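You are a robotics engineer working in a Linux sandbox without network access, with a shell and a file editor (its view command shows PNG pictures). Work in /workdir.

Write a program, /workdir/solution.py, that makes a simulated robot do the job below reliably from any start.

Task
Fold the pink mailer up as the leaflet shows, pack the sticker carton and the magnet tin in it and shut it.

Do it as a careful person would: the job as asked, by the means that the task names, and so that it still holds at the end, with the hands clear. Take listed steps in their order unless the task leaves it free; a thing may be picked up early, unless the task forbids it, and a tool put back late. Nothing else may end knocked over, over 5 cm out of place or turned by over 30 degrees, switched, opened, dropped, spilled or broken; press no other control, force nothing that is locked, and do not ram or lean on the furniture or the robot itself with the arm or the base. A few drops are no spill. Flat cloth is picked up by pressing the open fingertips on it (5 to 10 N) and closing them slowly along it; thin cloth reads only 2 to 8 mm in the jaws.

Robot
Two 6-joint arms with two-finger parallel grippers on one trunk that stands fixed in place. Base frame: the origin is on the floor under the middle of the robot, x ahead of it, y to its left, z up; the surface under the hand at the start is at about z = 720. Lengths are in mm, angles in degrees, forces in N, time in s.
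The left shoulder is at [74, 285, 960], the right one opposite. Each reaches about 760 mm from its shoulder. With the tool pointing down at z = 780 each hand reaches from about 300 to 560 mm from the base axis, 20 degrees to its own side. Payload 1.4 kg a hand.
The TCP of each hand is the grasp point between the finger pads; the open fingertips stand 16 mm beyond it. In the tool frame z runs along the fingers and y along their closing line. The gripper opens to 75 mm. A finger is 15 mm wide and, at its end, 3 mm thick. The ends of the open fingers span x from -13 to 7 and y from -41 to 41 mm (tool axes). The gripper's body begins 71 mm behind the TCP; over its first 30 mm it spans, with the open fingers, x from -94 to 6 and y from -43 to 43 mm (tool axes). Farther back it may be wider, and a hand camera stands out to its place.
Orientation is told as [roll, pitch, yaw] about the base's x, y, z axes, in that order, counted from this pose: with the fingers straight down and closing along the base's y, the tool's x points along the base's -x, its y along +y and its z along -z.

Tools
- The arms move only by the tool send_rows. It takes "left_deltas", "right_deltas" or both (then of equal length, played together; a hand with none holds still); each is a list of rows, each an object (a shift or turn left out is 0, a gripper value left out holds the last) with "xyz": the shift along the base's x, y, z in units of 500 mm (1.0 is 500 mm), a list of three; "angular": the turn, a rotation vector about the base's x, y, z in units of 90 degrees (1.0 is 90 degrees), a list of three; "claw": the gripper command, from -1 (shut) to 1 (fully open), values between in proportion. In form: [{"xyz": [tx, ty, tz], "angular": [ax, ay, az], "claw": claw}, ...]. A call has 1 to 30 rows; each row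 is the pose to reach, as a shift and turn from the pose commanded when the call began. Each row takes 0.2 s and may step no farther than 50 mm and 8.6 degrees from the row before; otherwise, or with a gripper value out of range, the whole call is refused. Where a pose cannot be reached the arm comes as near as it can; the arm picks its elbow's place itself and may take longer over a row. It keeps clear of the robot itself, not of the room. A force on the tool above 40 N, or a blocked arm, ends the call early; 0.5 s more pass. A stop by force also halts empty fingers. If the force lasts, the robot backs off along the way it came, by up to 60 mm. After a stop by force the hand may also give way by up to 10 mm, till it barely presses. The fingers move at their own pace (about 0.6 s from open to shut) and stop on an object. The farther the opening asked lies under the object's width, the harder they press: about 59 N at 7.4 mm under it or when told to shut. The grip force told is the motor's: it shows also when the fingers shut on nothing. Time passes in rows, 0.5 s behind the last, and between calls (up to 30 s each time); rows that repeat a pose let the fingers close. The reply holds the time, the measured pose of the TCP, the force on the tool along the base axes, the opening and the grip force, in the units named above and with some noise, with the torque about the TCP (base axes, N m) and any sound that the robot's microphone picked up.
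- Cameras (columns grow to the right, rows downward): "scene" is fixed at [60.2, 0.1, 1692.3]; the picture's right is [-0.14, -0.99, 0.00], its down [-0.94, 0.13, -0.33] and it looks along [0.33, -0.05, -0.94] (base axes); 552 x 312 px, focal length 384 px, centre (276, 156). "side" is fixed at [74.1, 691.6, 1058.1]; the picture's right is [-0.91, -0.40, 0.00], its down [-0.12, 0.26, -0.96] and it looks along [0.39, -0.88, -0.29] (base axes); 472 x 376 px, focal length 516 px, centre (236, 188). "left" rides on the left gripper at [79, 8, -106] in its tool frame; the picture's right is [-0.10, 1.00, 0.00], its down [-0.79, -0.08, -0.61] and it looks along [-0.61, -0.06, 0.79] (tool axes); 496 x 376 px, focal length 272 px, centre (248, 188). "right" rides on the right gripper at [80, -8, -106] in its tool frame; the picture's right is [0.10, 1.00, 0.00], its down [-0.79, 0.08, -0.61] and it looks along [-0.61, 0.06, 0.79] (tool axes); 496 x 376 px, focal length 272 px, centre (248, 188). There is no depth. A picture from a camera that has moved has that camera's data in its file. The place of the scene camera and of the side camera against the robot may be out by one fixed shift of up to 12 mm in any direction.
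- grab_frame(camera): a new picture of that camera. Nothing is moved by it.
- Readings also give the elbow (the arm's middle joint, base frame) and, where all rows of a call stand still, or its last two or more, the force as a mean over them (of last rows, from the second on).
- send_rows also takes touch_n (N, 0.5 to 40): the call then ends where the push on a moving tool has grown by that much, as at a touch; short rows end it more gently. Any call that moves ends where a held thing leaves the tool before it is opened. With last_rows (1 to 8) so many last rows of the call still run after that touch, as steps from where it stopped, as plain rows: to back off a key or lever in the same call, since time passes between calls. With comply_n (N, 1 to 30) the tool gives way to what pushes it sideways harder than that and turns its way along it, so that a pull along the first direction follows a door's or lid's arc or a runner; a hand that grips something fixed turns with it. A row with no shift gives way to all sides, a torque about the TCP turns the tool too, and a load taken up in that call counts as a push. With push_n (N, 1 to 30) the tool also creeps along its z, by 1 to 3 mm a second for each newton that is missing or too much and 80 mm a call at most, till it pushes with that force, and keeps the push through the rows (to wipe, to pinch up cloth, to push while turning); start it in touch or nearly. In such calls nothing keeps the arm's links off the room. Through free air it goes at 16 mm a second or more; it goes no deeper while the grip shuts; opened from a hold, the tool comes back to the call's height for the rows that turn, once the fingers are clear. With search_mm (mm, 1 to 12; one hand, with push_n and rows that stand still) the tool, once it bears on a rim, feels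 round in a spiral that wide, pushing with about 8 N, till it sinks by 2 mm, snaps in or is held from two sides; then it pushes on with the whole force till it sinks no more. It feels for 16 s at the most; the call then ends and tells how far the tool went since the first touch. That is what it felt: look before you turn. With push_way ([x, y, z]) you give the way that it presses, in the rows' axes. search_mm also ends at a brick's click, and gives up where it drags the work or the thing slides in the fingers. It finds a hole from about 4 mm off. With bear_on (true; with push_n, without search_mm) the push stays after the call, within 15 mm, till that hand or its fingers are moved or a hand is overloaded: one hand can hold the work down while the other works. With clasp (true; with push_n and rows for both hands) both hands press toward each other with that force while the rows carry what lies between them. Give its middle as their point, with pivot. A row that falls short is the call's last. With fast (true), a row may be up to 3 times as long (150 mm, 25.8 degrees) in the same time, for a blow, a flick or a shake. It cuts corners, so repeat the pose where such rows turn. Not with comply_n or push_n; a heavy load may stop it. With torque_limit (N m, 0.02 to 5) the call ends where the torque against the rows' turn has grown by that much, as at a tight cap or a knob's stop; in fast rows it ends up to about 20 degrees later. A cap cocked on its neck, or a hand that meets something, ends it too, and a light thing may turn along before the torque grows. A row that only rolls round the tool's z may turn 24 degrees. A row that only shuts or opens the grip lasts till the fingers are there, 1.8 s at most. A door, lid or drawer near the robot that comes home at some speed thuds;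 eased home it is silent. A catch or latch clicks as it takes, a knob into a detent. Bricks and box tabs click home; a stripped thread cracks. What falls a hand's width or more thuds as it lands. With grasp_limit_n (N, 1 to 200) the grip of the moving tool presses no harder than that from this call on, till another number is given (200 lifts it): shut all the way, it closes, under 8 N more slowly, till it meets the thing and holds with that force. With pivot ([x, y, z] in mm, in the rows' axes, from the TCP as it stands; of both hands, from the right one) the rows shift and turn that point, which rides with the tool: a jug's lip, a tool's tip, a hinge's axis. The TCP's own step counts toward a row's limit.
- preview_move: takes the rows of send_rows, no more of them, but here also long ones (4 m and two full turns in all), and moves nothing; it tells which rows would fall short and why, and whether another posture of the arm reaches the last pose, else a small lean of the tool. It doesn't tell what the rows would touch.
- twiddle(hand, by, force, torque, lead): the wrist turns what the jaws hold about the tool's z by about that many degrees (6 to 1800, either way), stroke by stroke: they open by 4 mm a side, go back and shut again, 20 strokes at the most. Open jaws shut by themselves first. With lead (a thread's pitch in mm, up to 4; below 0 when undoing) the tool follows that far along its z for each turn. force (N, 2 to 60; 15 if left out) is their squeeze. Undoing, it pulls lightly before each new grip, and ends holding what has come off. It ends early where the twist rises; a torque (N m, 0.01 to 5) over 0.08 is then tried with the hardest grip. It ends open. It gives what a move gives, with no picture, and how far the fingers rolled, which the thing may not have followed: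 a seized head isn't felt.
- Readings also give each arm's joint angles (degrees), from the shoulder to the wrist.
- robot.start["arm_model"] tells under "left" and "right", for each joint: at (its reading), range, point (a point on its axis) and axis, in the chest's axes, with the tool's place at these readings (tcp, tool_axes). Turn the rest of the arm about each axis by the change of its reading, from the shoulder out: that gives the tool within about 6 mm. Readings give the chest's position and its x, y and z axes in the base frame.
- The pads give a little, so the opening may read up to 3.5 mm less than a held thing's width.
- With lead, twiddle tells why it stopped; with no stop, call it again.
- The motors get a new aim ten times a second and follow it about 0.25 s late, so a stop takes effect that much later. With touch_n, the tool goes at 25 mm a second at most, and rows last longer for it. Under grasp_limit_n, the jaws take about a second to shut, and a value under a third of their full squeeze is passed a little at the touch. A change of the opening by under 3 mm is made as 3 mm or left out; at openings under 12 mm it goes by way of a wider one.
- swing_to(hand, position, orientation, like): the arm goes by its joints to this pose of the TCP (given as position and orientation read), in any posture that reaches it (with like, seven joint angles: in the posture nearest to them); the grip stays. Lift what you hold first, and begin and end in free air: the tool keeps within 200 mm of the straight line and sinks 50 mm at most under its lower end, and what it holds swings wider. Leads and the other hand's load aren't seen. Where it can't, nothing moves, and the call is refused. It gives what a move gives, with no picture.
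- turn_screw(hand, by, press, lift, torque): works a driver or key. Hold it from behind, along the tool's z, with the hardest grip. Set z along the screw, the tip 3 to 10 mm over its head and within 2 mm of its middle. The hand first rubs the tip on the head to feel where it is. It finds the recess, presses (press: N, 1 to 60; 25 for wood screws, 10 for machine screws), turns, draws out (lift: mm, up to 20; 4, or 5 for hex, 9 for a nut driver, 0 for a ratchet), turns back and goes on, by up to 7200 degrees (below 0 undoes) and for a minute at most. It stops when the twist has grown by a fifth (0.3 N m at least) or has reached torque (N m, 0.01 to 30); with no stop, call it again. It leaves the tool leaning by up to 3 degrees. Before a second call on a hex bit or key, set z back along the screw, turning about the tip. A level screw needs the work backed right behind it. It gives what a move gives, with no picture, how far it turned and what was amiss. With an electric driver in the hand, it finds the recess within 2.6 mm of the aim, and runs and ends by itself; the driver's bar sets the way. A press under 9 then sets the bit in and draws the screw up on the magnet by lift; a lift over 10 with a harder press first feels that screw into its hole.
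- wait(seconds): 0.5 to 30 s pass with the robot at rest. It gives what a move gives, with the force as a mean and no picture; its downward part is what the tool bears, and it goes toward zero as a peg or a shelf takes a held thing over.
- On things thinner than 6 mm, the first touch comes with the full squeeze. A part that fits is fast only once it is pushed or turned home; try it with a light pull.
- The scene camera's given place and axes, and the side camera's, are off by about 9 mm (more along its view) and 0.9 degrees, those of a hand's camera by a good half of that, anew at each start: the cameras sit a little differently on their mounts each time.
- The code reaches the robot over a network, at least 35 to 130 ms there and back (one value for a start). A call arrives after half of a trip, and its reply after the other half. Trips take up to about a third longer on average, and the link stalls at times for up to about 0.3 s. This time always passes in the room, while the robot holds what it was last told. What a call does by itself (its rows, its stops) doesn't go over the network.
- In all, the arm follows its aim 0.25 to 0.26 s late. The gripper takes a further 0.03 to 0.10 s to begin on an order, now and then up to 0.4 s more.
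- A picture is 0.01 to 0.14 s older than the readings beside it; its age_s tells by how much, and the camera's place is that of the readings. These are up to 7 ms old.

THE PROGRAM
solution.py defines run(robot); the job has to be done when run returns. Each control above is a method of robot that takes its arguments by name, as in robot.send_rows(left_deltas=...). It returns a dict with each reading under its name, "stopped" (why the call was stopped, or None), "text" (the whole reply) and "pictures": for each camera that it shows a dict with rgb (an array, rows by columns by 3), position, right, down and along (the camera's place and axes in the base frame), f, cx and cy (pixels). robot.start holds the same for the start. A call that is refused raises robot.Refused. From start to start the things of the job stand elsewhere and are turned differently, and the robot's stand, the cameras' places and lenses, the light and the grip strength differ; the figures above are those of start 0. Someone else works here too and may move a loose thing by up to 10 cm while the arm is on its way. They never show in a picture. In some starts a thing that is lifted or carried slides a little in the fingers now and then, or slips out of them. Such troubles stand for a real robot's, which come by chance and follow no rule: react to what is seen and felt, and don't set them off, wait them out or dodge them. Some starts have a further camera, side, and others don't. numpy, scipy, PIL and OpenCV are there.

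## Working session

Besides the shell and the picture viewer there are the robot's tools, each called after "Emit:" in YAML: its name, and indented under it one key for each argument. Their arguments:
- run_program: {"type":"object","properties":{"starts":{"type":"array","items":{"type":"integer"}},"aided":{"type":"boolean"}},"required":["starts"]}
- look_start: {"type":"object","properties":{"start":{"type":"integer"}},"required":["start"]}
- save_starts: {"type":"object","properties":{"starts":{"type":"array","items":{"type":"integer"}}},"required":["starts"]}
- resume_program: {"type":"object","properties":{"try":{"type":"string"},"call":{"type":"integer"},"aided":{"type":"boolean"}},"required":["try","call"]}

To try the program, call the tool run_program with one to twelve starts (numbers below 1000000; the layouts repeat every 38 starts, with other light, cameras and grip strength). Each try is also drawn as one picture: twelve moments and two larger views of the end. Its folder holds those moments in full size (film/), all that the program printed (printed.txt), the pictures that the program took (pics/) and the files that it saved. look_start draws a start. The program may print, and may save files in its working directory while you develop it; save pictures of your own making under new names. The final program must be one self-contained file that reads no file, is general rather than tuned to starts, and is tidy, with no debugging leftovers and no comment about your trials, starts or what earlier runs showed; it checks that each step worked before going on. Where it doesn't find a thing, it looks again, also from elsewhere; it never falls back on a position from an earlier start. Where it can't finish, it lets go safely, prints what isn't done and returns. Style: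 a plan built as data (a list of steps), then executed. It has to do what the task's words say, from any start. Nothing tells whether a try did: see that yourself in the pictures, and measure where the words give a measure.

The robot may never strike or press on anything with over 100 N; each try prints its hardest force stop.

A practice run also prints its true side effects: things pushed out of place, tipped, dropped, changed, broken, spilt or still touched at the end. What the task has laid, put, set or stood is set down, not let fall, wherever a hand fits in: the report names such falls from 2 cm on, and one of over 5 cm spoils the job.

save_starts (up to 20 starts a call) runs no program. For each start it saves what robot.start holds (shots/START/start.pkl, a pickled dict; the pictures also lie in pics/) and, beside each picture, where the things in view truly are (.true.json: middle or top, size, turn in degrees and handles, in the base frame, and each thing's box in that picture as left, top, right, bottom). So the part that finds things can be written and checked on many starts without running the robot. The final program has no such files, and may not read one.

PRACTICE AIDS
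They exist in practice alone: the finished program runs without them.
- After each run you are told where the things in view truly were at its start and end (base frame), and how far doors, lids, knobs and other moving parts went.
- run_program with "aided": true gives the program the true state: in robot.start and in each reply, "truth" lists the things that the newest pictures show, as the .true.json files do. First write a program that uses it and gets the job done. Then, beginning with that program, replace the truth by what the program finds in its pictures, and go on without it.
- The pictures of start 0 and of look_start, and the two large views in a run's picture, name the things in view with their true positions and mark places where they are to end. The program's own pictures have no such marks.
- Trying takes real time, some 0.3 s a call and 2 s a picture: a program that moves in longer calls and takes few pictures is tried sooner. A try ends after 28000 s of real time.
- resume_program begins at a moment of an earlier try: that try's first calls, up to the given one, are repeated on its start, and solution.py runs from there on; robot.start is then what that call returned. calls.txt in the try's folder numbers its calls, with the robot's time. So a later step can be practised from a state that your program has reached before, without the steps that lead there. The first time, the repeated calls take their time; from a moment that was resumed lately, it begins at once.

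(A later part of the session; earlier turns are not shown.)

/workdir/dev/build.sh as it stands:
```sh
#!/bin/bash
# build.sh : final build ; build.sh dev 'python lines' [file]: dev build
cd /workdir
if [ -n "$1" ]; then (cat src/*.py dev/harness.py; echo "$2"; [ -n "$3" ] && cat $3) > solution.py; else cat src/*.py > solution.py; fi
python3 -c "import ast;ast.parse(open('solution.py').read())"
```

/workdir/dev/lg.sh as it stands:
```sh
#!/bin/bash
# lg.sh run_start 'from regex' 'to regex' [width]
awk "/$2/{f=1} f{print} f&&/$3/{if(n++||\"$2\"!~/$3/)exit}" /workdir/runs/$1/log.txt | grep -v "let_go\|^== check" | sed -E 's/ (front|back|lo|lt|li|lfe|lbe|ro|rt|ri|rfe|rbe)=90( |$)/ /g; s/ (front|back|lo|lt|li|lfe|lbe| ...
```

Emit:
resume_program:
  try: "068_start0"
  call: 193
  aided: true

```text
start 0: the program ran to its end; ended at 402 s after 84 calls; force stops 0; side effects: none; picture: runs/071_start0/film.png
truly, at the start (base frame, mm): pink mailer middle [371.0, -136.0, 721.0], turned -17.0 degrees; sticker carton middle [348.0, 199.0, 728.0], turned -45.0 degrees; pink mailer inside top [373.0, -132.0, 723.0], turned -17.0 degrees; magnet tin middle [403.0, -407.0, 728.0], turned -75.0 degrees; pink mailer left back ear middle [287.0, -21.0, 721.0], turned to 0.0 degrees (shut 90.0, open 0.0); pink mailer left lid wing middle [323.0, 58.0, 721.0], turned to 0.0 degrees (shut 90.0, open 0.0); pink mailer left wall top middle [223.0, -90.0, 721.0], turned to -0.0 degrees (shut 90.0, open 0.0); pink mailer left outer wall middle [254.0, -99.0, 721.0], turned to -0.0 degrees (shut 90.0, open 0.0); pink mailer left inner wall middle [192.0, -80.0, 721.0], turned to -0.0 degrees (shut 90.0, open 0.0); pink mailer back wall middle [397.0, -54.0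, 721.0], turned to -0.0 degrees (shut 90.0, open 0.0); pink mailer lid middle [422.0, 27.0, 721.0], turned to -0.0 degrees (shut 90.0, open 0.0); pink mailer tuck flap middle [446.0, 104.0, 721.0], turned to 0.0 degrees (shut 90.0, open 0.0); pink mailer left front ear middle [237.0, -183.0, 721.0], turned to -0.0 degrees (shut 90.0, open 0.0); pink mailer front wall middle [346.0, -218.0, 721.0], turned to 0.0 degrees (shut 90.0, open 0.0); pink mailer right lid wing middle [521.0, -3.0, 721.0], turned to 0.0 degrees (shut 90.0, open 0.0); pink mailer right back ear middle [506.0, -89.0, 721.0], turned to 0.0 degrees (shut 90.0, open 0.0)
truly, at the end (base frame, mm): pink mailer middle [404.0, 0.0, 721.0], turned -91.0 degrees; sticker carton middle [438.0, 382.0, 728.0], turned 0.0 degrees; pink mailer inside top [408.0, 0.0, 723.0], turned -91.0 degrees; magnet tin middle [403.0, -407.0, 728.0], turned -75.0 degrees; pink mailer right front ear middle [368.0, -91.0, 751.0], turned to 84.1 degrees (shut 90.0, open 0.0); pink mailer left front ear middle [372.0, 91.0, 751.0], turned to 88.5 degrees (shut 90.0, open 0.0); pink mailer right back ear middle [441.0, -92.0, 755.0], turned to 86.5 degrees (shut 90.0, open 0.0); pink mailer left back ear middle [445.0, 92.0, 755.0], turned to 83.4 degrees (shut 90.0, open 0.0); pink mailer right lid wing middle [518.0, -106.0, 811.0], turned to 0.0 degrees (shut 90.0, open 0.0); pink mailer right outer wall middle [401.0, -123.0, 722.0], turned to 0.0 degrees (shut 90.0, open 0.0); pink mailer left lid wing middle [523.0, 101.0, 811.0], turned to 0.1 degrees (shut 90.0, open 0.0); pink mailer front wall middle [345.0, 2.0, 751.0], turned to 85.8 degrees (shut 90.0, open 0.0); pink mailer right wall top middle [400.0, -156.0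, 722.0], turned to 0.1 degrees (shut 90.0, open 0.0); pink mailer left outer wall middle [407.0, 123.0, 722.0], turned to 0.0 degrees (shut 90.0, open 0.0); pink mailer left wall top middle [407.0, 156.0, 722.0], turned to -0.0 degrees (shut 90.0, open 0.0); pink mailer right inner wall middle [399.0, -188.0, 722.0], turned to 0.0 degrees (shut 90.0, open 0.0)
truly, parts that move: pink mailer left back ear turns from 90 (shut) to 0 (open) degrees: 0 at the start, -42.2 to 159.9 on the way, 83.4 at the end; pink mailer left lid wing turns from 90 (shut) to 0 (open) degrees: 0 at the start, 0 to 0.1 on the way, 0.1 at the end; pink mailer left wall top turns from 90 (shut) to 0 (open) degrees: -0 at the start, -0 to -0 on the way, -0 at the end; pink mailer left outer wall turns from 90 (shut) to 0 (open) degrees: -0 at the start, -0 to -0 on the way, 0 at the end; pink mailer left inner wall turns from 90 (shut) to 0 (open) degrees: -0 at the start, -0 to -0 on the way, -0 at the end; pink mailer back wall turns from 90 (shut) to 0 (open) degrees: -0 at the start, -0 to 88.6 on the way, 75.6 at the end; pink mailer lid turns from 90 (shut) to 0 (open) degrees: -0 at the start, -39.9 to -0 on the way, -39.8 at the end; pink mailer tuck flap turns from 90 (shut) to 0 (open) degrees: 0 at the start, 0 to 13.2 on the way, 13.2 at the end
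restored /workdir/runs/068_start0/ck_0193.pkl off 0.7999999999999119 (264.7, (271.6, 114.7, 937.2), (342.9, -149.3, 918.5)) (264.7, (271.7, 114.5, 937.3), (342.7, -149.3, 918.3))
end 6 (406,-3,-91) err(2,-3,0) front=86 back=75 lid=-38 tuck=13 lfe=88 lbe=83 rfe=84 rbe=87 real 149s
```

```bash
cd /workdir; dev/lg.sh 071_start0 'set_down' 'STEP 6' 120 | grep -v "withdraw"
```

```text
213 set_down l(-44,-28,-0.2) w29 F(0,0,-21)
214 fold_ears l(-44,-32,0.2) w29 F(0,0,-22)
216 reach r(118,119,20.9) w0 F(-1,0,-1)
217 settle r(118,111,9.4) w0 F(-1,0,0) | rbe=-38
220 fold_ear r(128,53,9.0) w0 F(1,-1,1) | rbe=31 x=404
221 follow r(126,44,12.9) w0 F(1,-1,1) | rbe=28
222 follow r(123,37,13.7) w0 F(0,-1,0) | rbe=38
223 follow r(115,27,10.7) w0 F(-1,-1,0) | rbe=57
224 fold_ear r(57,41,12.7) w0 F(-1,3,-1) | front=82 rbe=166 rfe=-22
225 fold_ear r(134,56,15.1) w0 F(1,-1,1) | rbe=86 rfe=-33
227 reach r(118,-113,14.6) w0 F(-1,1,-3)
230 fold_ear r(128,-51,15.4) w0 F(0,0,0) | rfe=32
231 follow r(126,-43,15.0) w0 F(-1,0,0) | rfe=40
232 follow r(120,-33,14.3) w0 F(-1,0,0) | rfe=52
233 follow r(114,-22,15.8) w0 F(-2,0,-1) | rfe=64
234 fold_ear r(56,-46,11.1) w0 F(-1,-1,0) | front=86 rfe=164
235 fold_ear r(135,-52,12.4) w0 F(1,0,1) | rfe=84
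237 fold_ears l(-43,-30,0.0) w29 F(0,0,-20)
[243] LOOK 0.88 n 926 3s (406,-3,-91) err(2,-3,0) front=86 back=81 lid=-39 tuck=14 lfe=-43 lbe=-41 rfe=84 rbe=86
STEP 5 @194 fold the right ears in: ok x1 (406,-3,-91) err(2,-3,0) front=86 back=81 lid=-39 tuck=14 lfe=-43 lbe=-41 rfe=
#### fold the left ears in try 1
246 reach r(41,-29,14.3) w30 F(0,0,-1)
248 set_down r(42,-28,2.5) w30 F(0,0,-22)
249 fold_ears r(45,-31,2.1) w30 F(0,1,-23)
251 reach l(-118,115,16.9) w0 F(1,0,-1)
254 fold_ear l(-127,52,11.8) w0 F(-1,0,0) | lbe=21 back=86
255 follow l(-126,43,12.1) w0 F(-1,-1,1) | lbe=32
256 follow l(-125,37,12.5) w0 F(1,0,0) | lbe=40
257 follow l(-115,29,12.2) w0 F(1,0,0) | lbe=58
258 fold_ear l(-57,40,13.0) w0 F(2,4,-2) | lbe=160 back=76 lfe=-28 front=80
259 fold_ear l(-135,56,15.3) w0 F(0,0,0) | lbe=83 lfe=-33 front=81
261 reach l(-118,-115,14.1) w0 F(1,1,-2)
263 fold_ear l(-128,-53,15.3) w0 F(0,0,0) | lfe=29 
264 follow l(-126,-43,14.8) w0 F(1,1,-1) | lfe=37
265 follow l(-121,-36,13.5) w0 F(1,1,0) | lfe=47
266 follow l(-115,-26,14.4) w0 F(2,1,-1) | lfe=61
267 fold_ear l(-57,-47,11.0) w0 F(1,-1,-1) | lfe=172 front=86
268 fold_ear l(-135,-55,10.4) w0 F(-2,0,2) | lfe=88
270 fold_ears r(42,-29,2.7) w30 F(0,0,-22)
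[276] LOOK 0.88 n 876 3s (406,-3,-91) err(2,-3,0) front=86 back=75 lid=-38 tuck=13 lfe=88 lbe=83 rfe=84 rbe=87
STEP 6 @244 fold the left ears in: ok x1 (406,-3,-91) err(2,-3,0) front=86 back=75 lid=-38 tuck=13 lfe=88 lbe=83 rfe=84 
```

```bash
cd /workdir; dev/build.sh dev 'CHEAT=False'; rm -rf src_ctx12a; cp -r src src_ctx12a
```

```text
(no output)
```

Emit:
run_program:
  starts: [2,3,4,7,9,13,15,16,17,21,22,23]
  aided: true

```text
start 2: the program ran to its end; ended at 994 s after 697 calls; force stops 0; side effects: none; picture: runs/072_start2/film.png
truly, at the start (base frame, mm): pink mailer middle [404.0, -142.0, 721.0], turned -93.0 degrees; sticker carton middle [511.0, 222.0, 728.0], turned 3.0 degrees; pink mailer inside top [408.0, -142.0, 723.0], turned -93.0 degrees; magnet tin middle [519.0, -375.0, 728.0], turned -101.0 degrees; pink mailer right inner wall middle [395.0, -329.0, 721.0], turned to 0.0 degrees (shut 90.0, open 0.0); pink mailer right wall top middle [397.0, -297.0, 721.0], turned to 0.0 degrees (shut 90.0, open 0.0); pink mailer right front ear middle [314.0, -253.0, 721.0], turned to -0.0 degrees (shut 90.0, open 0.0); pink mailer right outer wall middle [398.0, -264.0, 721.0], turned to -0.0 degrees (shut 90.0, open 0.0)
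truly, at the end (base frame, mm): pink mailer middle [403.0, -6.0, 721.0], turned -94.0 degrees; sticker carton middle [441.0, 384.0, 728.0], turned 0.0 degrees; pink mailer inside top [407.0, -6.0, 723.0], turned -94.0 degrees; magnet tin middle [519.0, -375.0, 728.0], turned -101.0 degrees; pink mailer right wall top middle [392.0, -136.0, 771.0], turned to 37.4 degrees (shut 90.0, open 0.0); pink mailer left inner wall middle [417.0, 181.0, 722.0], turned to 0.1 degrees (shut 90.0, open 0.0); pink mailer right inner wall middle [395.0, -108.0, 784.0], turned to 73.0 degrees (shut 90.0, open 0.0); pink mailer left wall top middle [415.0, 149.0, 722.0], turned to -0.0 degrees (shut 90.0, open 0.0); pink mailer right outer wall middle [394.0, -117.0, 745.0], turned to 51.8 degrees (shut 90.0, open 0.0); pink mailer right lid wing middle [489.0, -117.0, 821.0], turned to -0.8 degrees (shut 90.0, open 0.0); pink mailer right front ear middle [362.0, -94.0, 751.0], turned to 88.0 degrees (shut 90.0, open 0.0); pink mailer left front ear middle [376.0, 88.0, 751.0], turned to 86.7 degrees (shut 90.0, open 0.0); pink mailer right back ear middle [427.0, -100.0, 750.0], turned to 86.7 degrees (shut 90.0, open 0.0); pink mailer left outer wall middle [412.0, 116.0, 722.0], turned to 0.2 degrees (shut 90.0, open 0.0); pink mailer left lid wing middle [505.0, 90.0, 821.0], turned to -1.5 degrees (shut 90.0, open 0.0); pink mailer left back ear middle [441.0, 83.0, 750.0], turned to 84.4 degrees (shut 90.0, open 0.0)
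truly, parts that move: pink mailer right inner wall turns from 90 (shut) to 0 (open) degrees: 0 at the start, 0 to 122.9 on the way, 73 at the end; pink mailer right wall top turns from 90 (shut) to 0 (open) degrees: 0 at the start, 0 to 66.1 on the way, 37.4 at the end; pink mailer right front ear turns from 90 (shut) to 0 (open) degrees: -0 at the start, -76 to 172 on the way, 88 at the end; pink mailer right outer wall turns from 90 (shut) to 0 (open) degrees: -0 at the start, -0 to 90.5 on the way, 51.8 at the end; pink mailer left inner wall turns from 90 (shut) to 0 (open) degrees: 0 at the start, 0 to 0.1 on the way, 0.1 at the end; pink mailer left wall top turns from 90 (shut) to 0 (open) degrees: 0 at the start, -0.1 to 0 on the way, -0 at the end; pink mailer right back ear turns from 90 (shut) to 0 (open) degrees: 0 at the start, -78.9 to 168.5 on the way, 86.7 at the end; pink mailer front wall turns from 90 (shut) to 0 (open) degrees: 0 at the start, 0 to 160.5 on the way, 86 at the end
7@314 fold and lock the right side: FAILED x6 
end 7 (404,-8,-95) err(1,-2,-1) front=85 back=90 lid=-42 tuck=15 lfe=86 lbe=84 ro=52 rt=45[37] ri=65[73] rfe=93[88] rbe=88 real 1478s

start 3: the program ran to its end; ended at 1030 s after 728 calls; force stops 1, the hardest at 40 N; side effects: none; picture: runs/072_start3/film.png
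truly, at the start (base frame, mm): pink mailer middle [448.0, 67.0, 721.0], turned -108.0 degrees; sticker carton middle [552.0, 317.0, 728.0], turned 92.0 degrees; pink mailer inside top [452.0, 66.0, 723.0], turned -108.0 degrees; magnet tin middle [526.0, -316.0, 728.0], turned -45.0 degrees; pink mailer left front ear middle [402.0, 203.0, 721.0], turned to -0.0 degrees (shut 90.0, open 0.0); pink mailer left inner wall middle [505.0, 247.0, 721.0], turned to 0.0 degrees (shut 90.0, open 0.0); pink mailer left wall top middle [495.0, 216.0, 721.0], turned to 0.0 degrees (shut 90.0, open 0.0)
truly, at the end (base frame, mm): pink mailer middle [405.0, -12.0, 721.0], turned -115.0 degrees; sticker carton middle [426.0, 3.0, 731.0], turned 154.0 degrees; pink mailer inside top [409.0, -14.0, 723.0], turned -115.0 degrees; magnet tin middle [394.0, -43.0, 731.0], turned 18.0 degrees; pink mailer right wall top middle [367.0, -94.0, 781.0], turned to 90.1 degrees (shut 90.0, open 0.0); pink mailer right outer wall middle [365.0, -97.0, 751.0], turned to 89.5 degrees (shut 90.0, open 0.0); pink mailer right back ear middle [395.0, -107.0, 749.0], turned to 89.5 degrees (shut 90.0, open 0.0); pink mailer right inner wall middle [368.0, -91.0, 752.0], turned to 89.2 degrees (shut 90.0, open 0.0); pink mailer right lid wing middle [371.0, -87.0, 756.0], turned to 90.4 degrees (shut 90.0, open 0.0); pink mailer right front ear middle [338.0, -80.0, 750.0], turned to 89.5 degrees (shut 90.0, open 0.0); pink mailer left front ear middle [415.0, 83.0, 750.0], turned to 89.5 degrees (shut 90.0, open 0.0); pink mailer left wall top middle [444.0, 69.0, 780.0], turned to 92.7 degrees (shut 90.0, open 0.0); pink mailer left outer wall middle [445.0, 72.0, 751.0], turned to 89.5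 degrees (shut 90.0, open 0.0); pink mailer left inner wall middle [442.0, 66.0, 751.0], turned to 86.6 degrees (shut 90.0, open 0.0); pink mailer left lid wing middle [441.0, 61.0, 757.0], turned to 90.8 degrees (shut 90.0, open 0.0); pink mailer lid middle [406.0, -13.0, 778.0], turned to 91.4 degrees (shut 90.0, open 0.0)
truly, parts that move: pink mailer left front ear turns from 90 (shut) to 0 (open) degrees: -0 at the start, -78.8 to 167.7 on the way, 89.5 at the end; pink mailer left inner wall turns from 90 (shut) to 0 (open) degrees: 0 at the start, 0 to 106.1 on the way, 86.6 at the end; pink mailer left wall top turns from 90 (shut) to 0 (open) degrees: 0 at the start, 0 to 98.4 on the way, 92.7 at the end; pink mailer left outer wall turns from 90 (shut) to 0 (open) degrees: -0 at the start, -0 to 90.4 on the way, 89.5 at the end; pink mailer front wall turns from 90 (shut) to 0 (open) degrees: 0 at the start, 0 to 161.3 on the way, 89.4 at the end; pink mailer left back ear turns from 90 (shut) to 0 (open) degrees: 0 at the start, -78.1 to 159.6 on the way, 89.5 at the end; pink mailer right inner wall turns from 90 (shut) to 0 (open) degrees: 0 at the start, 0 to 108.4 on the way, 89.2 at the end; pink mailer right wall top turns from 90 (shut) to 0 (open) degrees: 0 at the start, -0.1 to 98.8 on the way, 90.1 at the end
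end 14 (405,-11,-116) err(0,1,-1) front=89 back=91 lid=87[91] tuck=82[88] lo=90 lt=90 li=90 lfe=90 lbe=90 lw=90 ro=90 rt=90 ri=90 rfe=90 rbe=90 rw=89 real 1467s

start 4: the program ran to its end; ended at 1088 s after 772 calls; force stops 0; side effects: none; picture: runs/072_start4/film.png
truly, at the start (base frame, mm): pink mailer middle [465.0, -100.0, 721.0], turned -89.0 degrees; sticker carton middle [568.0, 277.0, 728.0], turned 136.0 degrees; pink mailer inside top [469.0, -100.0, 723.0], turned -89.0 degrees; magnet tin middle [574.0, -318.0, 728.0], turned 6.0 degrees; pink mailer right inner wall middle [469.0, -288.0, 721.0], turned to 0.0 degrees (shut 90.0, open 0.0); pink mailer right front ear middle [383.0, -217.0, 721.0], turned to -0.0 degrees (shut 90.0, open 0.0); pink mailer right wall top middle [468.0, -256.0, 721.0], turned to 0.0 degrees (shut 90.0, open 0.0); pink mailer right outer wall middle [468.0, -223.0, 721.0], turned to -0.0 degrees (shut 90.0, open 0.0)
truly, at the end (base frame, mm): pink mailer middle [410.0, -12.0, 721.0], turned -116.0 degrees; sticker carton middle [430.0, 3.0, 731.0], turned 154.0 degrees; pink mailer inside top [414.0, -14.0, 723.0], turned -116.0 degrees; magnet tin middle [399.0, -47.0, 731.0], turned 71.0 degrees; pink mailer right wall top middle [371.0, -94.0, 781.0], turned to 89.1 degrees (shut 90.0, open 0.0); pink mailer right outer wall middle [369.0, -97.0, 751.0], turned to 89.5 degrees (shut 90.0, open 0.0); pink mailer right back ear middle [399.0, -107.0, 749.0], turned to 89.5 degrees (shut 90.0, open 0.0); pink mailer right inner wall middle [373.0, -90.0, 752.0], turned to 90.2 degrees (shut 90.0, open 0.0); pink mailer right lid wing middle [375.0, -86.0, 757.0], turned to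 92.5 degrees (shut 90.0, open 0.0); pink mailer right front ear middle [342.0, -80.0, 750.0], turned to 89.5 degrees (shut 90.0, open 0.0); pink mailer left front ear middle [420.0, 83.0, 750.0], turned to 89.5 degrees (shut 90.0, open 0.0); pink mailer left wall top middle [449.0, 69.0, 781.0], turned to 88.0 degrees (shut 90.0, open 0.0); pink mailer left outer wall middle [451.0, 72.0, 751.0], turned to 89.5 degrees (shut 90.0, open 0.0); pink mailer left inner wall middle [447.0, 66.0, 752.0], turned to 91.3 degrees (shut 90.0, open 0.0); pink mailer left lid wing middle [446.0, 61.0, 757.0], turned to 92.3 degrees (shut 90.0, open 0.0); pink mailer lid middle [410.0, -13.0, 778.0], turned to 91.4 degrees (shut 90.0, open 0.0)
truly, parts that move: pink mailer right inner wall turns from 90 (shut) to 0 (open) degrees: 0 at the start, 0 to 109.4 on the way, 90.2 at the end; pink mailer right front ear turns from 90 (shut) to 0 (open) degrees: -0 at the start, -78.9 to 169.3 on the way, 89.5 at the end; pink mailer right wall top turns from 90 (shut) to 0 (open) degrees: 0 at the start, 0 to 98.7 on the way, 89.1 at the end; pink mailer right outer wall turns from 90 (shut) to 0 (open) degrees: -0 at the start, -0 to 90.4 on the way, 89.5 at the end; pink mailer left inner wall turns from 90 (shut) to 0 (open) degrees: 0 at the start, 0 to 109.9 on the way, 91.3 at the end; pink mailer left wall top turns from 90 (shut) to 0 (open) degrees: 0 at the start, 0 to 98.5 on the way, 88 at the end; pink mailer left front ear turns from 90 (shut) to 0 (open) degrees: -0 at the start, -78.9 to 165.8 on the way, 89.5 at the end; pink mailer front wall turns from 90 (shut) to 0 (open) degrees: 0 at the start, 0 to 161.3 on the way, 89.4 at the end
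end 14 (410,-11,-116) err(-0,1,0) front=89 back=91 lid=86[91] tuck=85 lo=90 lt=90 li=90 lfe=90 lbe=90 lw=94 ro=90 rt=90 ri=90 rfe=90 rbe=90 rw=91 real 1523s

start 7: the program ran to its end; ended at 1013 s after 711 calls; force stops 0; side effects: none; picture: runs/072_start7/film.png
truly, at the start (base frame, mm): pink mailer middle [372.0, 89.0, 721.0], turned -128.0 degrees; sticker carton middle [451.0, 390.0, 728.0], turned -57.0 degrees; pink mailer inside top [375.0, 87.0, 723.0], turned -128.0 degrees; magnet tin middle [467.0, -251.0, 728.0], turned 146.0 degrees; pink mailer left front ear middle [376.0, 232.0, 721.0], turned to -0.0 degrees (shut 90.0, open 0.0)
truly, at the end (base frame, mm): pink mailer middle [407.0, -10.0, 721.0], turned -116.0 degrees; sticker carton middle [428.0, 5.0, 731.0], turned -24.0 degrees; pink mailer inside top [411.0, -12.0, 723.0], turned -116.0 degrees; magnet tin middle [395.0, -45.0, 731.0], turned -150.0 degrees; pink mailer right wall top middle [368.0, -92.0, 781.0], turned to 88.8 degrees (shut 90.0, open 0.0); pink mailer right back ear middle [396.0, -105.0, 749.0], turned to 89.5 degrees (shut 90.0, open 0.0); pink mailer right outer wall middle [367.0, -95.0, 751.0], turned to 89.5 degrees (shut 90.0, open 0.0); pink mailer right inner wall middle [370.0, -88.0, 752.0], turned to 90.5 degrees (shut 90.0, open 0.0); pink mailer right lid wing middle [373.0, -84.0, 757.0], turned to 92.6 degrees (shut 90.0, open 0.0); pink mailer left front ear middle [417.0, 85.0, 750.0], turned to 89.5 degrees (shut 90.0, open 0.0); pink mailer left wall top middle [446.0, 71.0, 780.0], turned to 92.8 degrees (shut 90.0, open 0.0); pink mailer left outer wall middle [447.0, 74.0, 751.0], turned to 89.5 degrees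 (shut 90.0, open 0.0); pink mailer left inner wall middle [444.0, 68.0, 751.0], turned to 86.5 degrees (shut 90.0, open 0.0); pink mailer left lid wing middle [443.0, 63.0, 757.0], turned to 91.1 degrees (shut 90.0, open 0.0); pink mailer lid middle [408.0, -10.0, 778.0], turned to 91.5 degrees (shut 90.0, open 0.0); pink mailer left back ear middle [474.0, 58.0, 749.0], turned to 89.5 degrees (shut 90.0, open 0.0)
truly, parts that move: pink mailer left front ear turns from 90 (shut) to 0 (open) degrees: -0 at the start, -77.8 to 171.9 on the way, 89.5 at the end; pink mailer front wall turns from 90 (shut) to 0 (open) degrees: 0 at the start, 0 to 161 on the way, 89.5 at the end; pink mailer left inner wall turns from 90 (shut) to 0 (open) degrees: 0 at the start, 0 to 110.4 on the way, 86.5 at the end; pink mailer left wall top turns from 90 (shut) to 0 (open) degrees: 0 at the start, 0 to 98.3 on the way, 92.8 at the end; pink mailer left outer wall turns from 90 (shut) to 0 (open) degrees: -0 at the start, -0 to 90.4 on the way, 89.5 at the end; pink mailer right front ear turns from 90 (shut) to 0 (open) degrees: -0 at the start, -77.8 to 171.6 on the way, 89.5 at the end; pink mailer left back ear turns from 90 (shut) to 0 (open) degrees: 0 at the start, -78.7 to 156.9 on the way, 89.5 at the end; pink mailer back wall turns from 90 (shut) to 0 (open) degrees: -0 at the start, -0 to 161.3 on the way, 90.9 at the end
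end 14 (407,-11,-115) err(-0,-1,1) front=89 back=91 lid=83[92] tuck=85 lo=90 lt=90 li=90 lfe=90 lbe=90 lw=82[91] ro=90 rt=90 ri=90 rfe=90 rbe=90 rw=92 real 1461s

start 9: the program ran to its end; ended at 1081 s after 794 calls; force stops 0; side effects: none; picture: runs/072_start9/film.png
truly, at the start (base frame, mm): pink mailer middle [396.0, -15.0, 721.0], turned -117.0 degrees; sticker carton middle [353.0, 318.0, 728.0], turned -138.0 degrees; pink mailer inside top [400.0, -17.0, 723.0], turned -117.0 degrees; magnet tin middle [423.0, -267.0, 728.0], turned -35.0 degrees; pink mailer left front ear middle [374.0, 125.0, 721.0], turned to -0.0 degrees (shut 90.0, open 0.0); pink mailer left wall top middle [468.0, 123.0, 721.0], turned to 0.0 degrees (shut 90.0, open 0.0); pink mailer left outer wall middle [453.0, 94.0, 721.0], turned to -0.0 degrees (shut 90.0, open 0.0); pink mailer left inner wall middle [483.0, 152.0, 721.0], turned to 0.0 degrees (shut 90.0, open 0.0); pink mailer front wall middle [320.0, 24.0, 721.0], turned to 0.0 degrees (shut 90.0, open 0.0); pink mailer right outer wall middle [340.0, -125.0, 721.0], turned to -0.0 degrees (shut 90.0, open 0.0); pink mailer right wall top middle [325.0, -154.0, 721.0], turned to 0.0 degrees (shut 90.0, open 0.0); pink mailer right front ear middle [268.0, -79.0, 721.0], turned to -0.0 degrees (shut 90.0, open 0.0); pink mailer right inner wall middle [310.0, -183.0, 721.0], turned to 0.0 degrees (shut 90.0, open 0.0); pink mailer right back ear middle [419.0, -156.0, 721.0], turned to 0.0 degrees (shut 90.0, open 0.0); pink mailer left back ear middle [524.0, 48.0, 721.0], turned to 0.0 degrees (shut 90.0, open 0.0); pink mailer back wall middle [473.0, -55.0, 721.0], turned to -0.0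 degrees (shut 90.0, open 0.0)
truly, at the end (base frame, mm): pink mailer middle [412.0, -9.0, 721.0], turned -115.0 degrees; sticker carton middle [436.0, 4.0, 731.0], turned 155.0 degrees; pink mailer inside top [415.0, -11.0, 723.0], turned -115.0 degrees; magnet tin middle [400.0, -44.0, 731.0], turned 27.0 degrees; pink mailer right wall top middle [374.0, -91.0, 781.0], turned to 89.0 degrees (shut 90.0, open 0.0); pink mailer right outer wall middle [373.0, -94.0, 751.0], turned to 89.5 degrees (shut 90.0, open 0.0); pink mailer right back ear middle [402.0, -104.0, 749.0], turned to 89.5 degrees (shut 90.0, open 0.0); pink mailer right inner wall middle [376.0, -87.0, 752.0], turned to 90.3 degrees (shut 90.0, open 0.0); pink mailer right lid wing middle [378.0, -84.0, 756.0], turned to 90.3 degrees (shut 90.0, open 0.0); pink mailer right front ear middle [345.0, -78.0, 750.0], turned to 89.5 degrees (shut 90.0, open 0.0); pink mailer left front ear middle [420.0, 86.0, 750.0], turned to 89.5 degrees (shut 90.0, open 0.0); pink mailer left wall top middle [449.0, 73.0, 780.0], turned to 92.9 degrees (shut 90.0, open 0.0); pink mailer left outer wall middle [451.0, 76.0, 751.0], turned to 89.5 degrees (shut 90.0, open 0.0); pink mailer left inner wall middle [448.0, 70.0, 751.0], turned to 86.4 degrees (shut 90.0, open 0.0); pink mailer left lid wing middle [446.0, 65.0, 757.0], turned to 91.1 degrees (shut 90.0, open 0.0); pink mailer left back ear middle [478.0, 60.0, 749.0], turned to 89.5 degrees (shut 90.0, open 0.0)
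truly, parts that move: pink mailer left front ear turns from 90 (shut) to 0 (open) degrees: -0 at the start, -78.9 to 171.2 on the way, 89.5 at the end; pink mailer left wall top turns from 90 (shut) to 0 (open) degrees: 0 at the start, 0 to 99.1 on the way, 92.9 at the end; pink mailer left outer wall turns from 90 (shut) to 0 (open) degrees: -0 at the start, -0 to 90.4 on the way, 89.5 at the end; pink mailer left inner wall turns from 90 (shut) to 0 (open) degrees: 0 at the start, 0 to 109.5 on the way, 86.4 at the end; pink mailer front wall turns from 90 (shut) to 0 (open) degrees: 0 at the start, 0 to 161.5 on the way, 89.4 at the end; pink mailer right outer wall turns from 90 (shut) to 0 (open) degrees: -0 at the start, -0 to 90.4 on the way, 89.5 at the end; pink mailer right wall top turns from 90 (shut) to 0 (open) degrees: 0 at the start, 0 to 98.3 on the way, 89 at the end; pink mailer right front ear turns from 90 (shut) to 0 (open) degrees: -0 at the start, -78.9 to 169.8 on the way, 89.5 at the end
2@51 put the tin out of the way: ok x2 Trying to put the tin out of the way: the tin is not firmly in the fingers
end 14 (411,-9,-115) err(-1,-0,0) front=89 back=91 lid=84[92] tuck=85 lo=90 lt=90 li=90 lfe=90 lbe=90 lw=93 ro=90 rt=90 ri=90 rfe=90 rbe=90 rw=90 real 1491s

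start 13: the program ran to its end; ended at 1109 s after 801 calls; force stops 1, the hardest at 40 N; side effects: none; picture: runs/072_start13/film.png
truly, at the start (base frame, mm): pink mailer middle [293.0, -42.0, 721.0], turned -68.0 degrees; sticker carton middle [366.0, 340.0, 728.0], turned 18.0 degrees; pink mailer inside top [297.0, -41.0, 723.0], turned -68.0 degrees; magnet tin middle [387.0, -345.0, 728.0], turned -61.0 degrees; pink mailer right inner wall middle [364.0, -217.0, 721.0], turned to 0.0 degrees (shut 90.0, open 0.0); pink mailer right front ear middle [258.0, -180.0, 721.0], turned to -0.0 degrees (shut 90.0, open 0.0); pink mailer right wall top middle [352.0, -187.0, 721.0], turned to 0.0 degrees (shut 90.0, open 0.0); pink mailer left lid wing middle [413.0, 118.0, 721.0], turned to 0.0 degrees (shut 90.0, open 0.0); pink mailer left inner wall middle [223.0, 132.0, 721.0], turned to 0.0 degrees (shut 90.0, open 0.0); pink mailer right outer wall middle [339.0, -156.0, 721.0], turned to -0.0 degrees (shut 90.0, open 0.0)
truly, at the end (base frame, mm): pink mailer middle [412.0, -10.0, 721.0], turned -115.0 degrees; sticker carton middle [433.0, 5.0, 731.0], turned -26.0 degrees; pink mailer inside top [416.0, -12.0, 723.0], turned -115.0 degrees; magnet tin middle [403.0, -40.0, 731.0], turned 3.0 degrees; pink mailer right wall top middle [374.0, -92.0, 781.0], turned to 88.1 degrees (shut 90.0, open 0.0); pink mailer right outer wall middle [372.0, -95.0, 751.0], turned to 89.5 degrees (shut 90.0, open 0.0); pink mailer right back ear middle [402.0, -105.0, 749.0], turned to 89.5 degrees (shut 90.0, open 0.0); pink mailer right inner wall middle [375.0, -88.0, 752.0], turned to 91.2 degrees (shut 90.0, open 0.0); pink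 mailer right lid wing middle [378.0, -84.0, 756.0], turned to 91.0 degrees (shut 90.0, open 0.0); pink mailer right front ear middle [345.0, -78.0, 750.0], turned to 89.5 degrees (shut 90.0, open 0.0); pink mailer left front ear middle [421.0, 85.0, 750.0], turned to 89.5 degrees (shut 90.0, open 0.0); pink mailer left wall top middle [450.0, 72.0, 780.0], turned to 93.6 degrees (shut 90.0, open 0.0); pink mailer left outer wall middle [452.0, 75.0, 751.0], turned to 89.5 degrees (shut 90.0, open 0.0); pink mailer left inner wall middle [449.0, 68.0, 751.0], turned to 85.7 degrees (shut 90.0, open 0.0); pink mailer left lid wing middle [447.0, 64.0, 757.0], turned to 90.5 degrees (shut 90.0, open 0.0); pink mailer front wall middle [361.0, 14.0, 751.0], turned to 89.4 degrees (shut 90.0, open 0.0)
truly, parts that move: pink mailer right inner wall turns from 90 (shut) to 0 (open) degrees: 0 at the start, 0 to 110.2 on the way, 91.2 at the end; pink mailer right front ear turns from 90 (shut) to 0 (open) degrees: -0 at the start, -75.4 to 171.5 on the way, 89.5 at the end; pink mailer right wall top turns from 90 (shut) to 0 (open) degrees: 0 at the start, 0 to 91.3 on the way, 88.1 at the end; pink mailer left lid wing turns from 90 (shut) to 0 (open) degrees: 0 at the start, -0.7 to 171.5 on the way, 90.5 at the end; pink mailer left inner wall turns from 90 (shut) to 0 (open) degrees: 0 at the start, -0.1 to 107.2 on the way, 85.7 at the end; pink mailer right outer wall turns from 90 (shut) to 0 (open) degrees: -0 at the start, -0 to 90.4 on the way, 89.5 at the end; pink mailer left wall top turns from 90 (shut) to 0 (open) degrees: 0 at the start, -0.1 to 98.6 on the way, 93.6 at the end; pink mailer left back ear turns from 90 (shut) to 0 (open) degrees: 0 at the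 start, -78.3 to 159.7 on the way, 89.5 at the end
end 14 (411,-11,-115) err(-1,-1,-0) front=89 back=92 lid=83[92] tuck=87 lo=90 lt=90 li=90[86] lfe=90 lbe=90 lw=92 ro=90 rt=90 ri=90 rfe=90 rbe=90 rw=90 real 1537s

start 15: the program ran to its end; ended at 1100 s after 781 calls; force stops 0; side effects: none; picture: runs/072_start15/film.png
truly, at the start (base frame, mm): pink mailer middle [444.0, 112.0, 721.0], turned -121.0 degrees; sticker carton middle [401.0, 353.0, 728.0], turned -145.0 degrees; pink mailer inside top [447.0, 110.0, 723.0], turned -121.0 degrees; magnet tin middle [483.0, -218.0, 728.0], turned 173.0 degrees; pink mailer left front ear middle [431.0, 254.0, 721.0], turned to -0.0 degrees (shut 90.0, open 0.0); pink mailer front wall middle [370.0, 156.0, 721.0], turned to 0.0 degrees (shut 90.0, open 0.0); pink mailer left outer wall middle [507.0, 218.0, 721.0], turned to -0.0 degrees (shut 90.0, open 0.0); pink mailer left wall top middle [524.0, 246.0, 721.0], turned to 0.0 degrees (shut 90.0, open 0.0); pink mailer left inner wall middle [541.0, 273.0, 721.0], turned to 0.0 degrees (shut 90.0, open 0.0); pink mailer right front ear middle [312.0, 58.0, 721.0], turned to -0.0 degrees (shut 90.0, open 0.0); pink mailer left back ear middle [576.0, 167.0, 721.0], turned to 0.0 degrees (shut 90.0, open 0.0); pink mailer right outer wall middle [380.0, 7.0, 721.0], turned to -0.0 degrees (shut 90.0, open 0.0); pink mailer back wall middle [518.0, 68.0, 721.0], turned to -0.0 degrees (shut 90.0, open 0.0); pink mailer right wall top middle [363.0, -21.0, 721.0], turned to 0.0 degrees (shut 90.0, open 0.0); pink mailer right back ear middle [457.0, -30.0, 721.0], turned to 0.0 degrees (shut 90.0, open 0.0); pink mailer right inner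 wall middle [347.0, -49.0, 721.0], turned to 0.0 degrees (shut 90.0, open 0.0)
truly, at the end (base frame, mm): pink mailer middle [402.0, -13.0, 721.0], turned -94.0 degrees; sticker carton middle [442.0, 385.0, 728.0], turned 179.0 degrees; pink mailer inside top [406.0, -13.0, 723.0], turned -94.0 degrees; magnet tin middle [445.0, -383.0, 728.0], turned 173.0 degrees; pink mailer right wall top middle [394.0, -142.0, 771.0], turned to 33.9 degrees (shut 90.0, open 0.0); pink mailer right inner wall middle [395.0, -116.0, 785.0], turned to 72.4 degrees (shut 90.0, open 0.0); pink mailer left inner wall middle [414.0, 175.0, 722.0], turned to 0.2 degrees (shut 90.0, open 0.0); pink mailer right outer wall middle [395.0, -124.0, 745.0], turned to 51.9 degrees (shut 90.0, open 0.0); pink mailer right front ear middle [364.0, -101.0, 750.0], turned to 87.4 degrees (shut 90.0, open 0.0); pink mailer left wall top middle [412.0, 143.0, 722.0], turned to 0.4 degrees (shut 90.0, open 0.0); pink mailer right lid wing middle [496.0, -123.0, 820.0], turned to -0.7 degrees (shut 90.0, open 0.0); pink mailer right back ear middle [430.0, -107.0, 752.0], turned to 84.2 degrees (shut 90.0, open 0.0); pink mailer left front ear middle [376.0, 80.0, 750.0], turned to 88.2 degrees (shut 90.0, open 0.0); pink mailer left outer wall middle [410.0, 110.0, 722.0], turned to 0.0 degrees (shut 90.0, open 0.0); pink mailer left lid wing middle [510.0, 84.0, 820.0], turned to -1.1 degrees (shut 90.0, open 0.0); pink mailer left back ear middle [442.0, 78.0, 752.0], turned to 81.9 degrees (shut 90.0, open 0.0)
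truly, parts that move: pink mailer left front ear turns from 90 (shut) to 0 (open) degrees: -0 at the start, -78.9 to 171.7 on the way, 88.2 at the end; pink mailer front wall turns from 90 (shut) to 0 (open) degrees: 0 at the start, 0 to 161.6 on the way, 88.4 at the end; pink mailer left outer wall turns from 90 (shut) to 0 (open) degrees: -0 at the start, -0.2 to 0.7 on the way, 0 at the end; pink mailer left wall top turns from 90 (shut) to 0 (open) degrees: 0 at the start, 0 to 0.4 on the way, 0.4 at the end; pink mailer left inner wall turns from 90 (shut) to 0 (open) degrees: 0 at the start, 0 to 0.2 on the way, 0.2 at the end; pink mailer right front ear turns from 90 (shut) to 0 (open) degrees: -0 at the start, -78.9 to 170 on the way, 87.4 at the end; pink mailer left back ear turns from 90 (shut) to 0 (open) degrees: 0 at the start, -77.4 to 156 on the way, 81.9 at the end; pink mailer right outer wall turns from 90 (shut) to 0 (open) degrees: -0 at the start, -0 to 90.5 on the way, 51.9 at the end
7@390 fold and lock the right side: FAILED x6 
end 7 (404,-14,-93) err(2,-1,1) front=88 back=85 lid=-40 tuck=13 lfe=88 lbe=82 ro=52 rt=48[34] ri=58[72] rfe=92[87] rbe=84 real 1716s

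start 16: the program ran to its end; ended at 997 s after 720 calls; force stops 1, the hardest at 40 N; side effects: none; picture: runs/072_start16/film.png
truly, at the start (base frame, mm): pink mailer middle [382.0, 79.0, 721.0], turned -129.0 degrees; sticker carton middle [449.0, 383.0, 728.0], turned 168.0 degrees; pink mailer inside top [385.0, 77.0, 723.0], turned -129.0 degrees; magnet tin middle [425.0, -301.0, 728.0], turned 123.0 degrees; pink mailer right inner wall middle [265.0, -68.0, 721.0], turned to 0.0 degrees (shut 90.0, open 0.0); pink mailer right back ear middle [377.0, -64.0, 721.0], turned to 0.0 degrees (shut 90.0, open 0.0); pink mailer right wall top middle [285.0, -43.0, 721.0], turned to 0.0 degrees (shut 90.0, open 0.0); pink mailer right outer wall middle [305.0, -17.0, 721.0], turned to -0.0 degrees (shut 90.0, open 0.0); pink mailer right lid wing middle [451.0, -109.0, 721.0], turned to 0.0 degrees (shut 90.0, open 0.0); pink mailer front wall middle [315.0, 132.0, 721.0], turned to 0.0 degrees (shut 90.0, open 0.0); pink mailer right front ear middle [244.0, 42.0, 721.0], turned to -0.0 degrees (shut 90.0, open 0.0); pink mailer back wall middle [449.0, 25.0, 721.0], turned to -0.0 degrees (shut 90.0, open 0.0); pink mailer left front ear middle [387.0, 222.0, 721.0], turned to -0.0 degrees (shut 90.0, open 0.0); pink mailer lid middle [515.0, -27.0, 721.0], turned to -0.0 degrees (shut 90.0, open 0.0); pink mailer left outer wall middle [458.0, 175.0, 721.0], turned to -0.0 degrees (shut 90.0, open 0.0); pink mailer left wall top middle [479.0, 201.0, 721.0], turned to 0.0 degrees (shut 90.0, open 0.0)
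truly, at the end (base frame, mm): pink mailer middle [408.0, -14.0, 721.0], turned -116.0 degrees; sticker carton middle [420.0, 4.0, 731.0], turned 153.0 degrees; pink mailer inside top [412.0, -15.0, 723.0], turned -116.0 degrees; magnet tin middle [398.0, -42.0, 731.0], turned -174.0 degrees; pink mailer right wall top middle [369.0, -95.0, 781.0], turned to 88.9 degrees (shut 90.0, open 0.0); pink mailer right outer wall middle [367.0, -98.0, 751.0], turned to 89.5 degrees (shut 90.0, open 0.0); pink mailer right back ear middle [397.0, -108.0, 749.0], turned to 89.5 degrees (shut 90.0, open 0.0); pink mailer right inner wall middle [371.0, -91.0, 752.0], turned to 90.4 degrees (shut 90.0, open 0.0); pink mailer right lid wing middle [373.0, -87.0, 756.0], turned to 90.9 degrees (shut 90.0, open 0.0); pink mailer right front ear middle [340.0, -81.0, 750.0], turned to 89.5 degrees (shut 90.0, open 0.0); pink mailer left front ear middle [419.0, 81.0, 750.0], turned to 89.5 degrees (shut 90.0, open 0.0); pink mailer left wall top middle [447.0, 68.0, 780.0], turned to 91.3 degrees (shut 90.0, open 0.0); pink mailer left outer wall middle [449.0, 71.0, 751.0], turned to 89.5 degrees (shut 90.0, open 0.0); pink mailer left inner wall middle [446.0, 64.0, 751.0], turned to 88.0 degrees (shut 90.0, open 0.0); pink mailer left lid wing middle [444.0, 60.0, 757.0], turned to 90.4 degrees (shut 90.0, open 0.0); pink mailer left back ear middle [475.0, 54.0, 749.0], turned to 89.5 degrees (shut 90.0, open 0.0)
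truly, parts that move: pink mailer right inner wall turns from 90 (shut) to 0 (open) degrees: 0 at the start, 0 to 111.2 on the way, 90.4 at the end; pink mailer right back ear turns from 90 (shut) to 0 (open) degrees: 0 at the start, -76.7 to 168 on the way, 89.5 at the end; pink mailer right wall top turns from 90 (shut) to 0 (open) degrees: 0 at the start, -0.1 to 95.9 on the way, 88.9 at the end; pink mailer right outer wall turns from 90 (shut) to 0 (open) degrees: -0 at the start, -0 to 90.4 on the way, 89.5 at the end; pink mailer right lid wing turns from 90 (shut) to 0 (open) degrees: 0 at the start, 0 to 171.7 on the way, 90.9 at the end; pink mailer front wall turns from 90 (shut) to 0 (open) degrees: 0 at the start, 0 to 161.4 on the way, 89.5 at the end; pink mailer right front ear turns from 90 (shut) to 0 (open) degrees: -0 at the start, -78.9 to 166.8 on the way, 89.5 at the end; pink mailer back wall turns from 90 (shut) to 0 (open) degrees: -0 at the start, -0 to 160.7 on the way, 90.9 at the end
end 14 (408,-13,-115) err(-0,1,1) front=89 back=91 lid=91 tuck=84[88] lo=90 lt=90 li=90 lfe=90 lbe=90 lw=93 ro=90 rt=90 ri=90 rfe=90 rbe=90 rw=90 real 1394s

start 17: the program ran to its end; ended at 1025 s after 729 calls; force stops 1, the hardest at 40 N; side effects: none; picture: runs/072_start17/film.png
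truly, at the start (base frame, mm): pink mailer middle [470.0, -65.0, 721.0], turned -115.0 degrees; sticker carton middle [463.0, 220.0, 728.0], turned -125.0 degrees; pink mailer inside top [474.0, -67.0, 723.0], turned -115.0 degrees; magnet tin middle [546.0, -406.0, 728.0], turned 79.0 degrees; pink mailer front wall middle [393.0, -28.0, 721.0], turned to 0.0 degrees (shut 90.0, open 0.0); pink mailer left front ear middle [443.0, 75.0, 721.0], turned to -0.0 degrees (shut 90.0, open 0.0); pink mailer right front ear middle [344.0, -132.0, 721.0], turned to -0.0 degrees (shut 90.0, open 0.0); pink mailer left outer wall middle [523.0, 46.0, 721.0], turned to -0.0 degrees (shut 90.0, open 0.0); pink mailer left wall top middle [537.0, 76.0, 721.0], turned to 0.0 degrees (shut 90.0, open 0.0); pink mailer left inner wall middle [551.0, 105.0, 721.0], turned to 0.0 degrees (shut 90.0, open 0.0); pink mailer right outer wall middle [417.0, -176.0, 721.0], turned to -0.0 degrees (shut 90.0, open 0.0); pink mailer right wall top middle [403.0, -206.0, 721.0], turned to 0.0 degrees (shut 90.0, open 0.0); pink mailer right inner wall middle [389.0, -235.0, 721.0], turned to 0.0 degrees (shut 90.0, open 0.0); pink mailer back wall middle [548.0, -102.0, 721.0], turned to -0.0 degrees (shut 90.0, open 0.0); pink mailer left back ear middle [596.0, 2.0, 721.0], turned to 0.0 degrees (shut 90.0, open 0.0); pink mailer right back ear middle [497.0, -205.0, 721.0], turned to 0.0 degrees (shut 90.0, open 0.0)
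truly, at the end (base frame, mm): pink mailer middle [406.0, -11.0, 721.0], turned -115.0 degrees; sticker carton middle [426.0, 4.0, 731.0], turned 155.0 degrees; pink mailer inside top [410.0, -12.0, 723.0], turned -115.0 degrees; magnet tin middle [393.0, -45.0, 731.0], turned 144.0 degrees; pink mailer right wall top middle [368.0, -92.0, 781.0], turned to 87.6 degrees (shut 90.0, open 0.0); pink mailer right outer wall middle [367.0, -95.0, 751.0], turned to 89.5 degrees (shut 90.0, open 0.0); pink mailer right back ear middle [396.0, -105.0, 749.0], turned to 89.5 degrees (shut 90.0, open 0.0); pink mailer right inner wall middle [370.0, -89.0, 752.0], turned to 91.7 degrees (shut 90.0, open 0.0); pink mailer right lid wing middle [374.0, -82.0, 757.0], turned to 99.8 degrees (shut 90.0, open 0.0); pink mailer right front ear middle [339.0, -79.0, 750.0], turned to 89.5 degrees (shut 90.0, open 0.0); pink mailer left front ear middle [416.0, 85.0, 750.0], turned to 89.5 degrees (shut 90.0, open 0.0); pink mailer left wall top middle [445.0, 71.0, 780.0], turned to 93.2 degrees (shut 90.0, open 0.0); pink mailer left outer wall middle [446.0, 74.0, 751.0], turned to 89.5 degrees (shut 90.0, open 0.0); pink mailer left inner wall middle [443.0, 68.0, 751.0], turned to 86.1 degrees (shut 90.0, open 0.0); pink mailer left lid wing middle [442.0, 63.0, 757.0], turned to 90.4 degrees (shut 90.0, open 0.0); pink mailer left back ear middle [473.0, 58.0, 749.0], turned to 89.5 degrees (shut 90.0, open 0.0)
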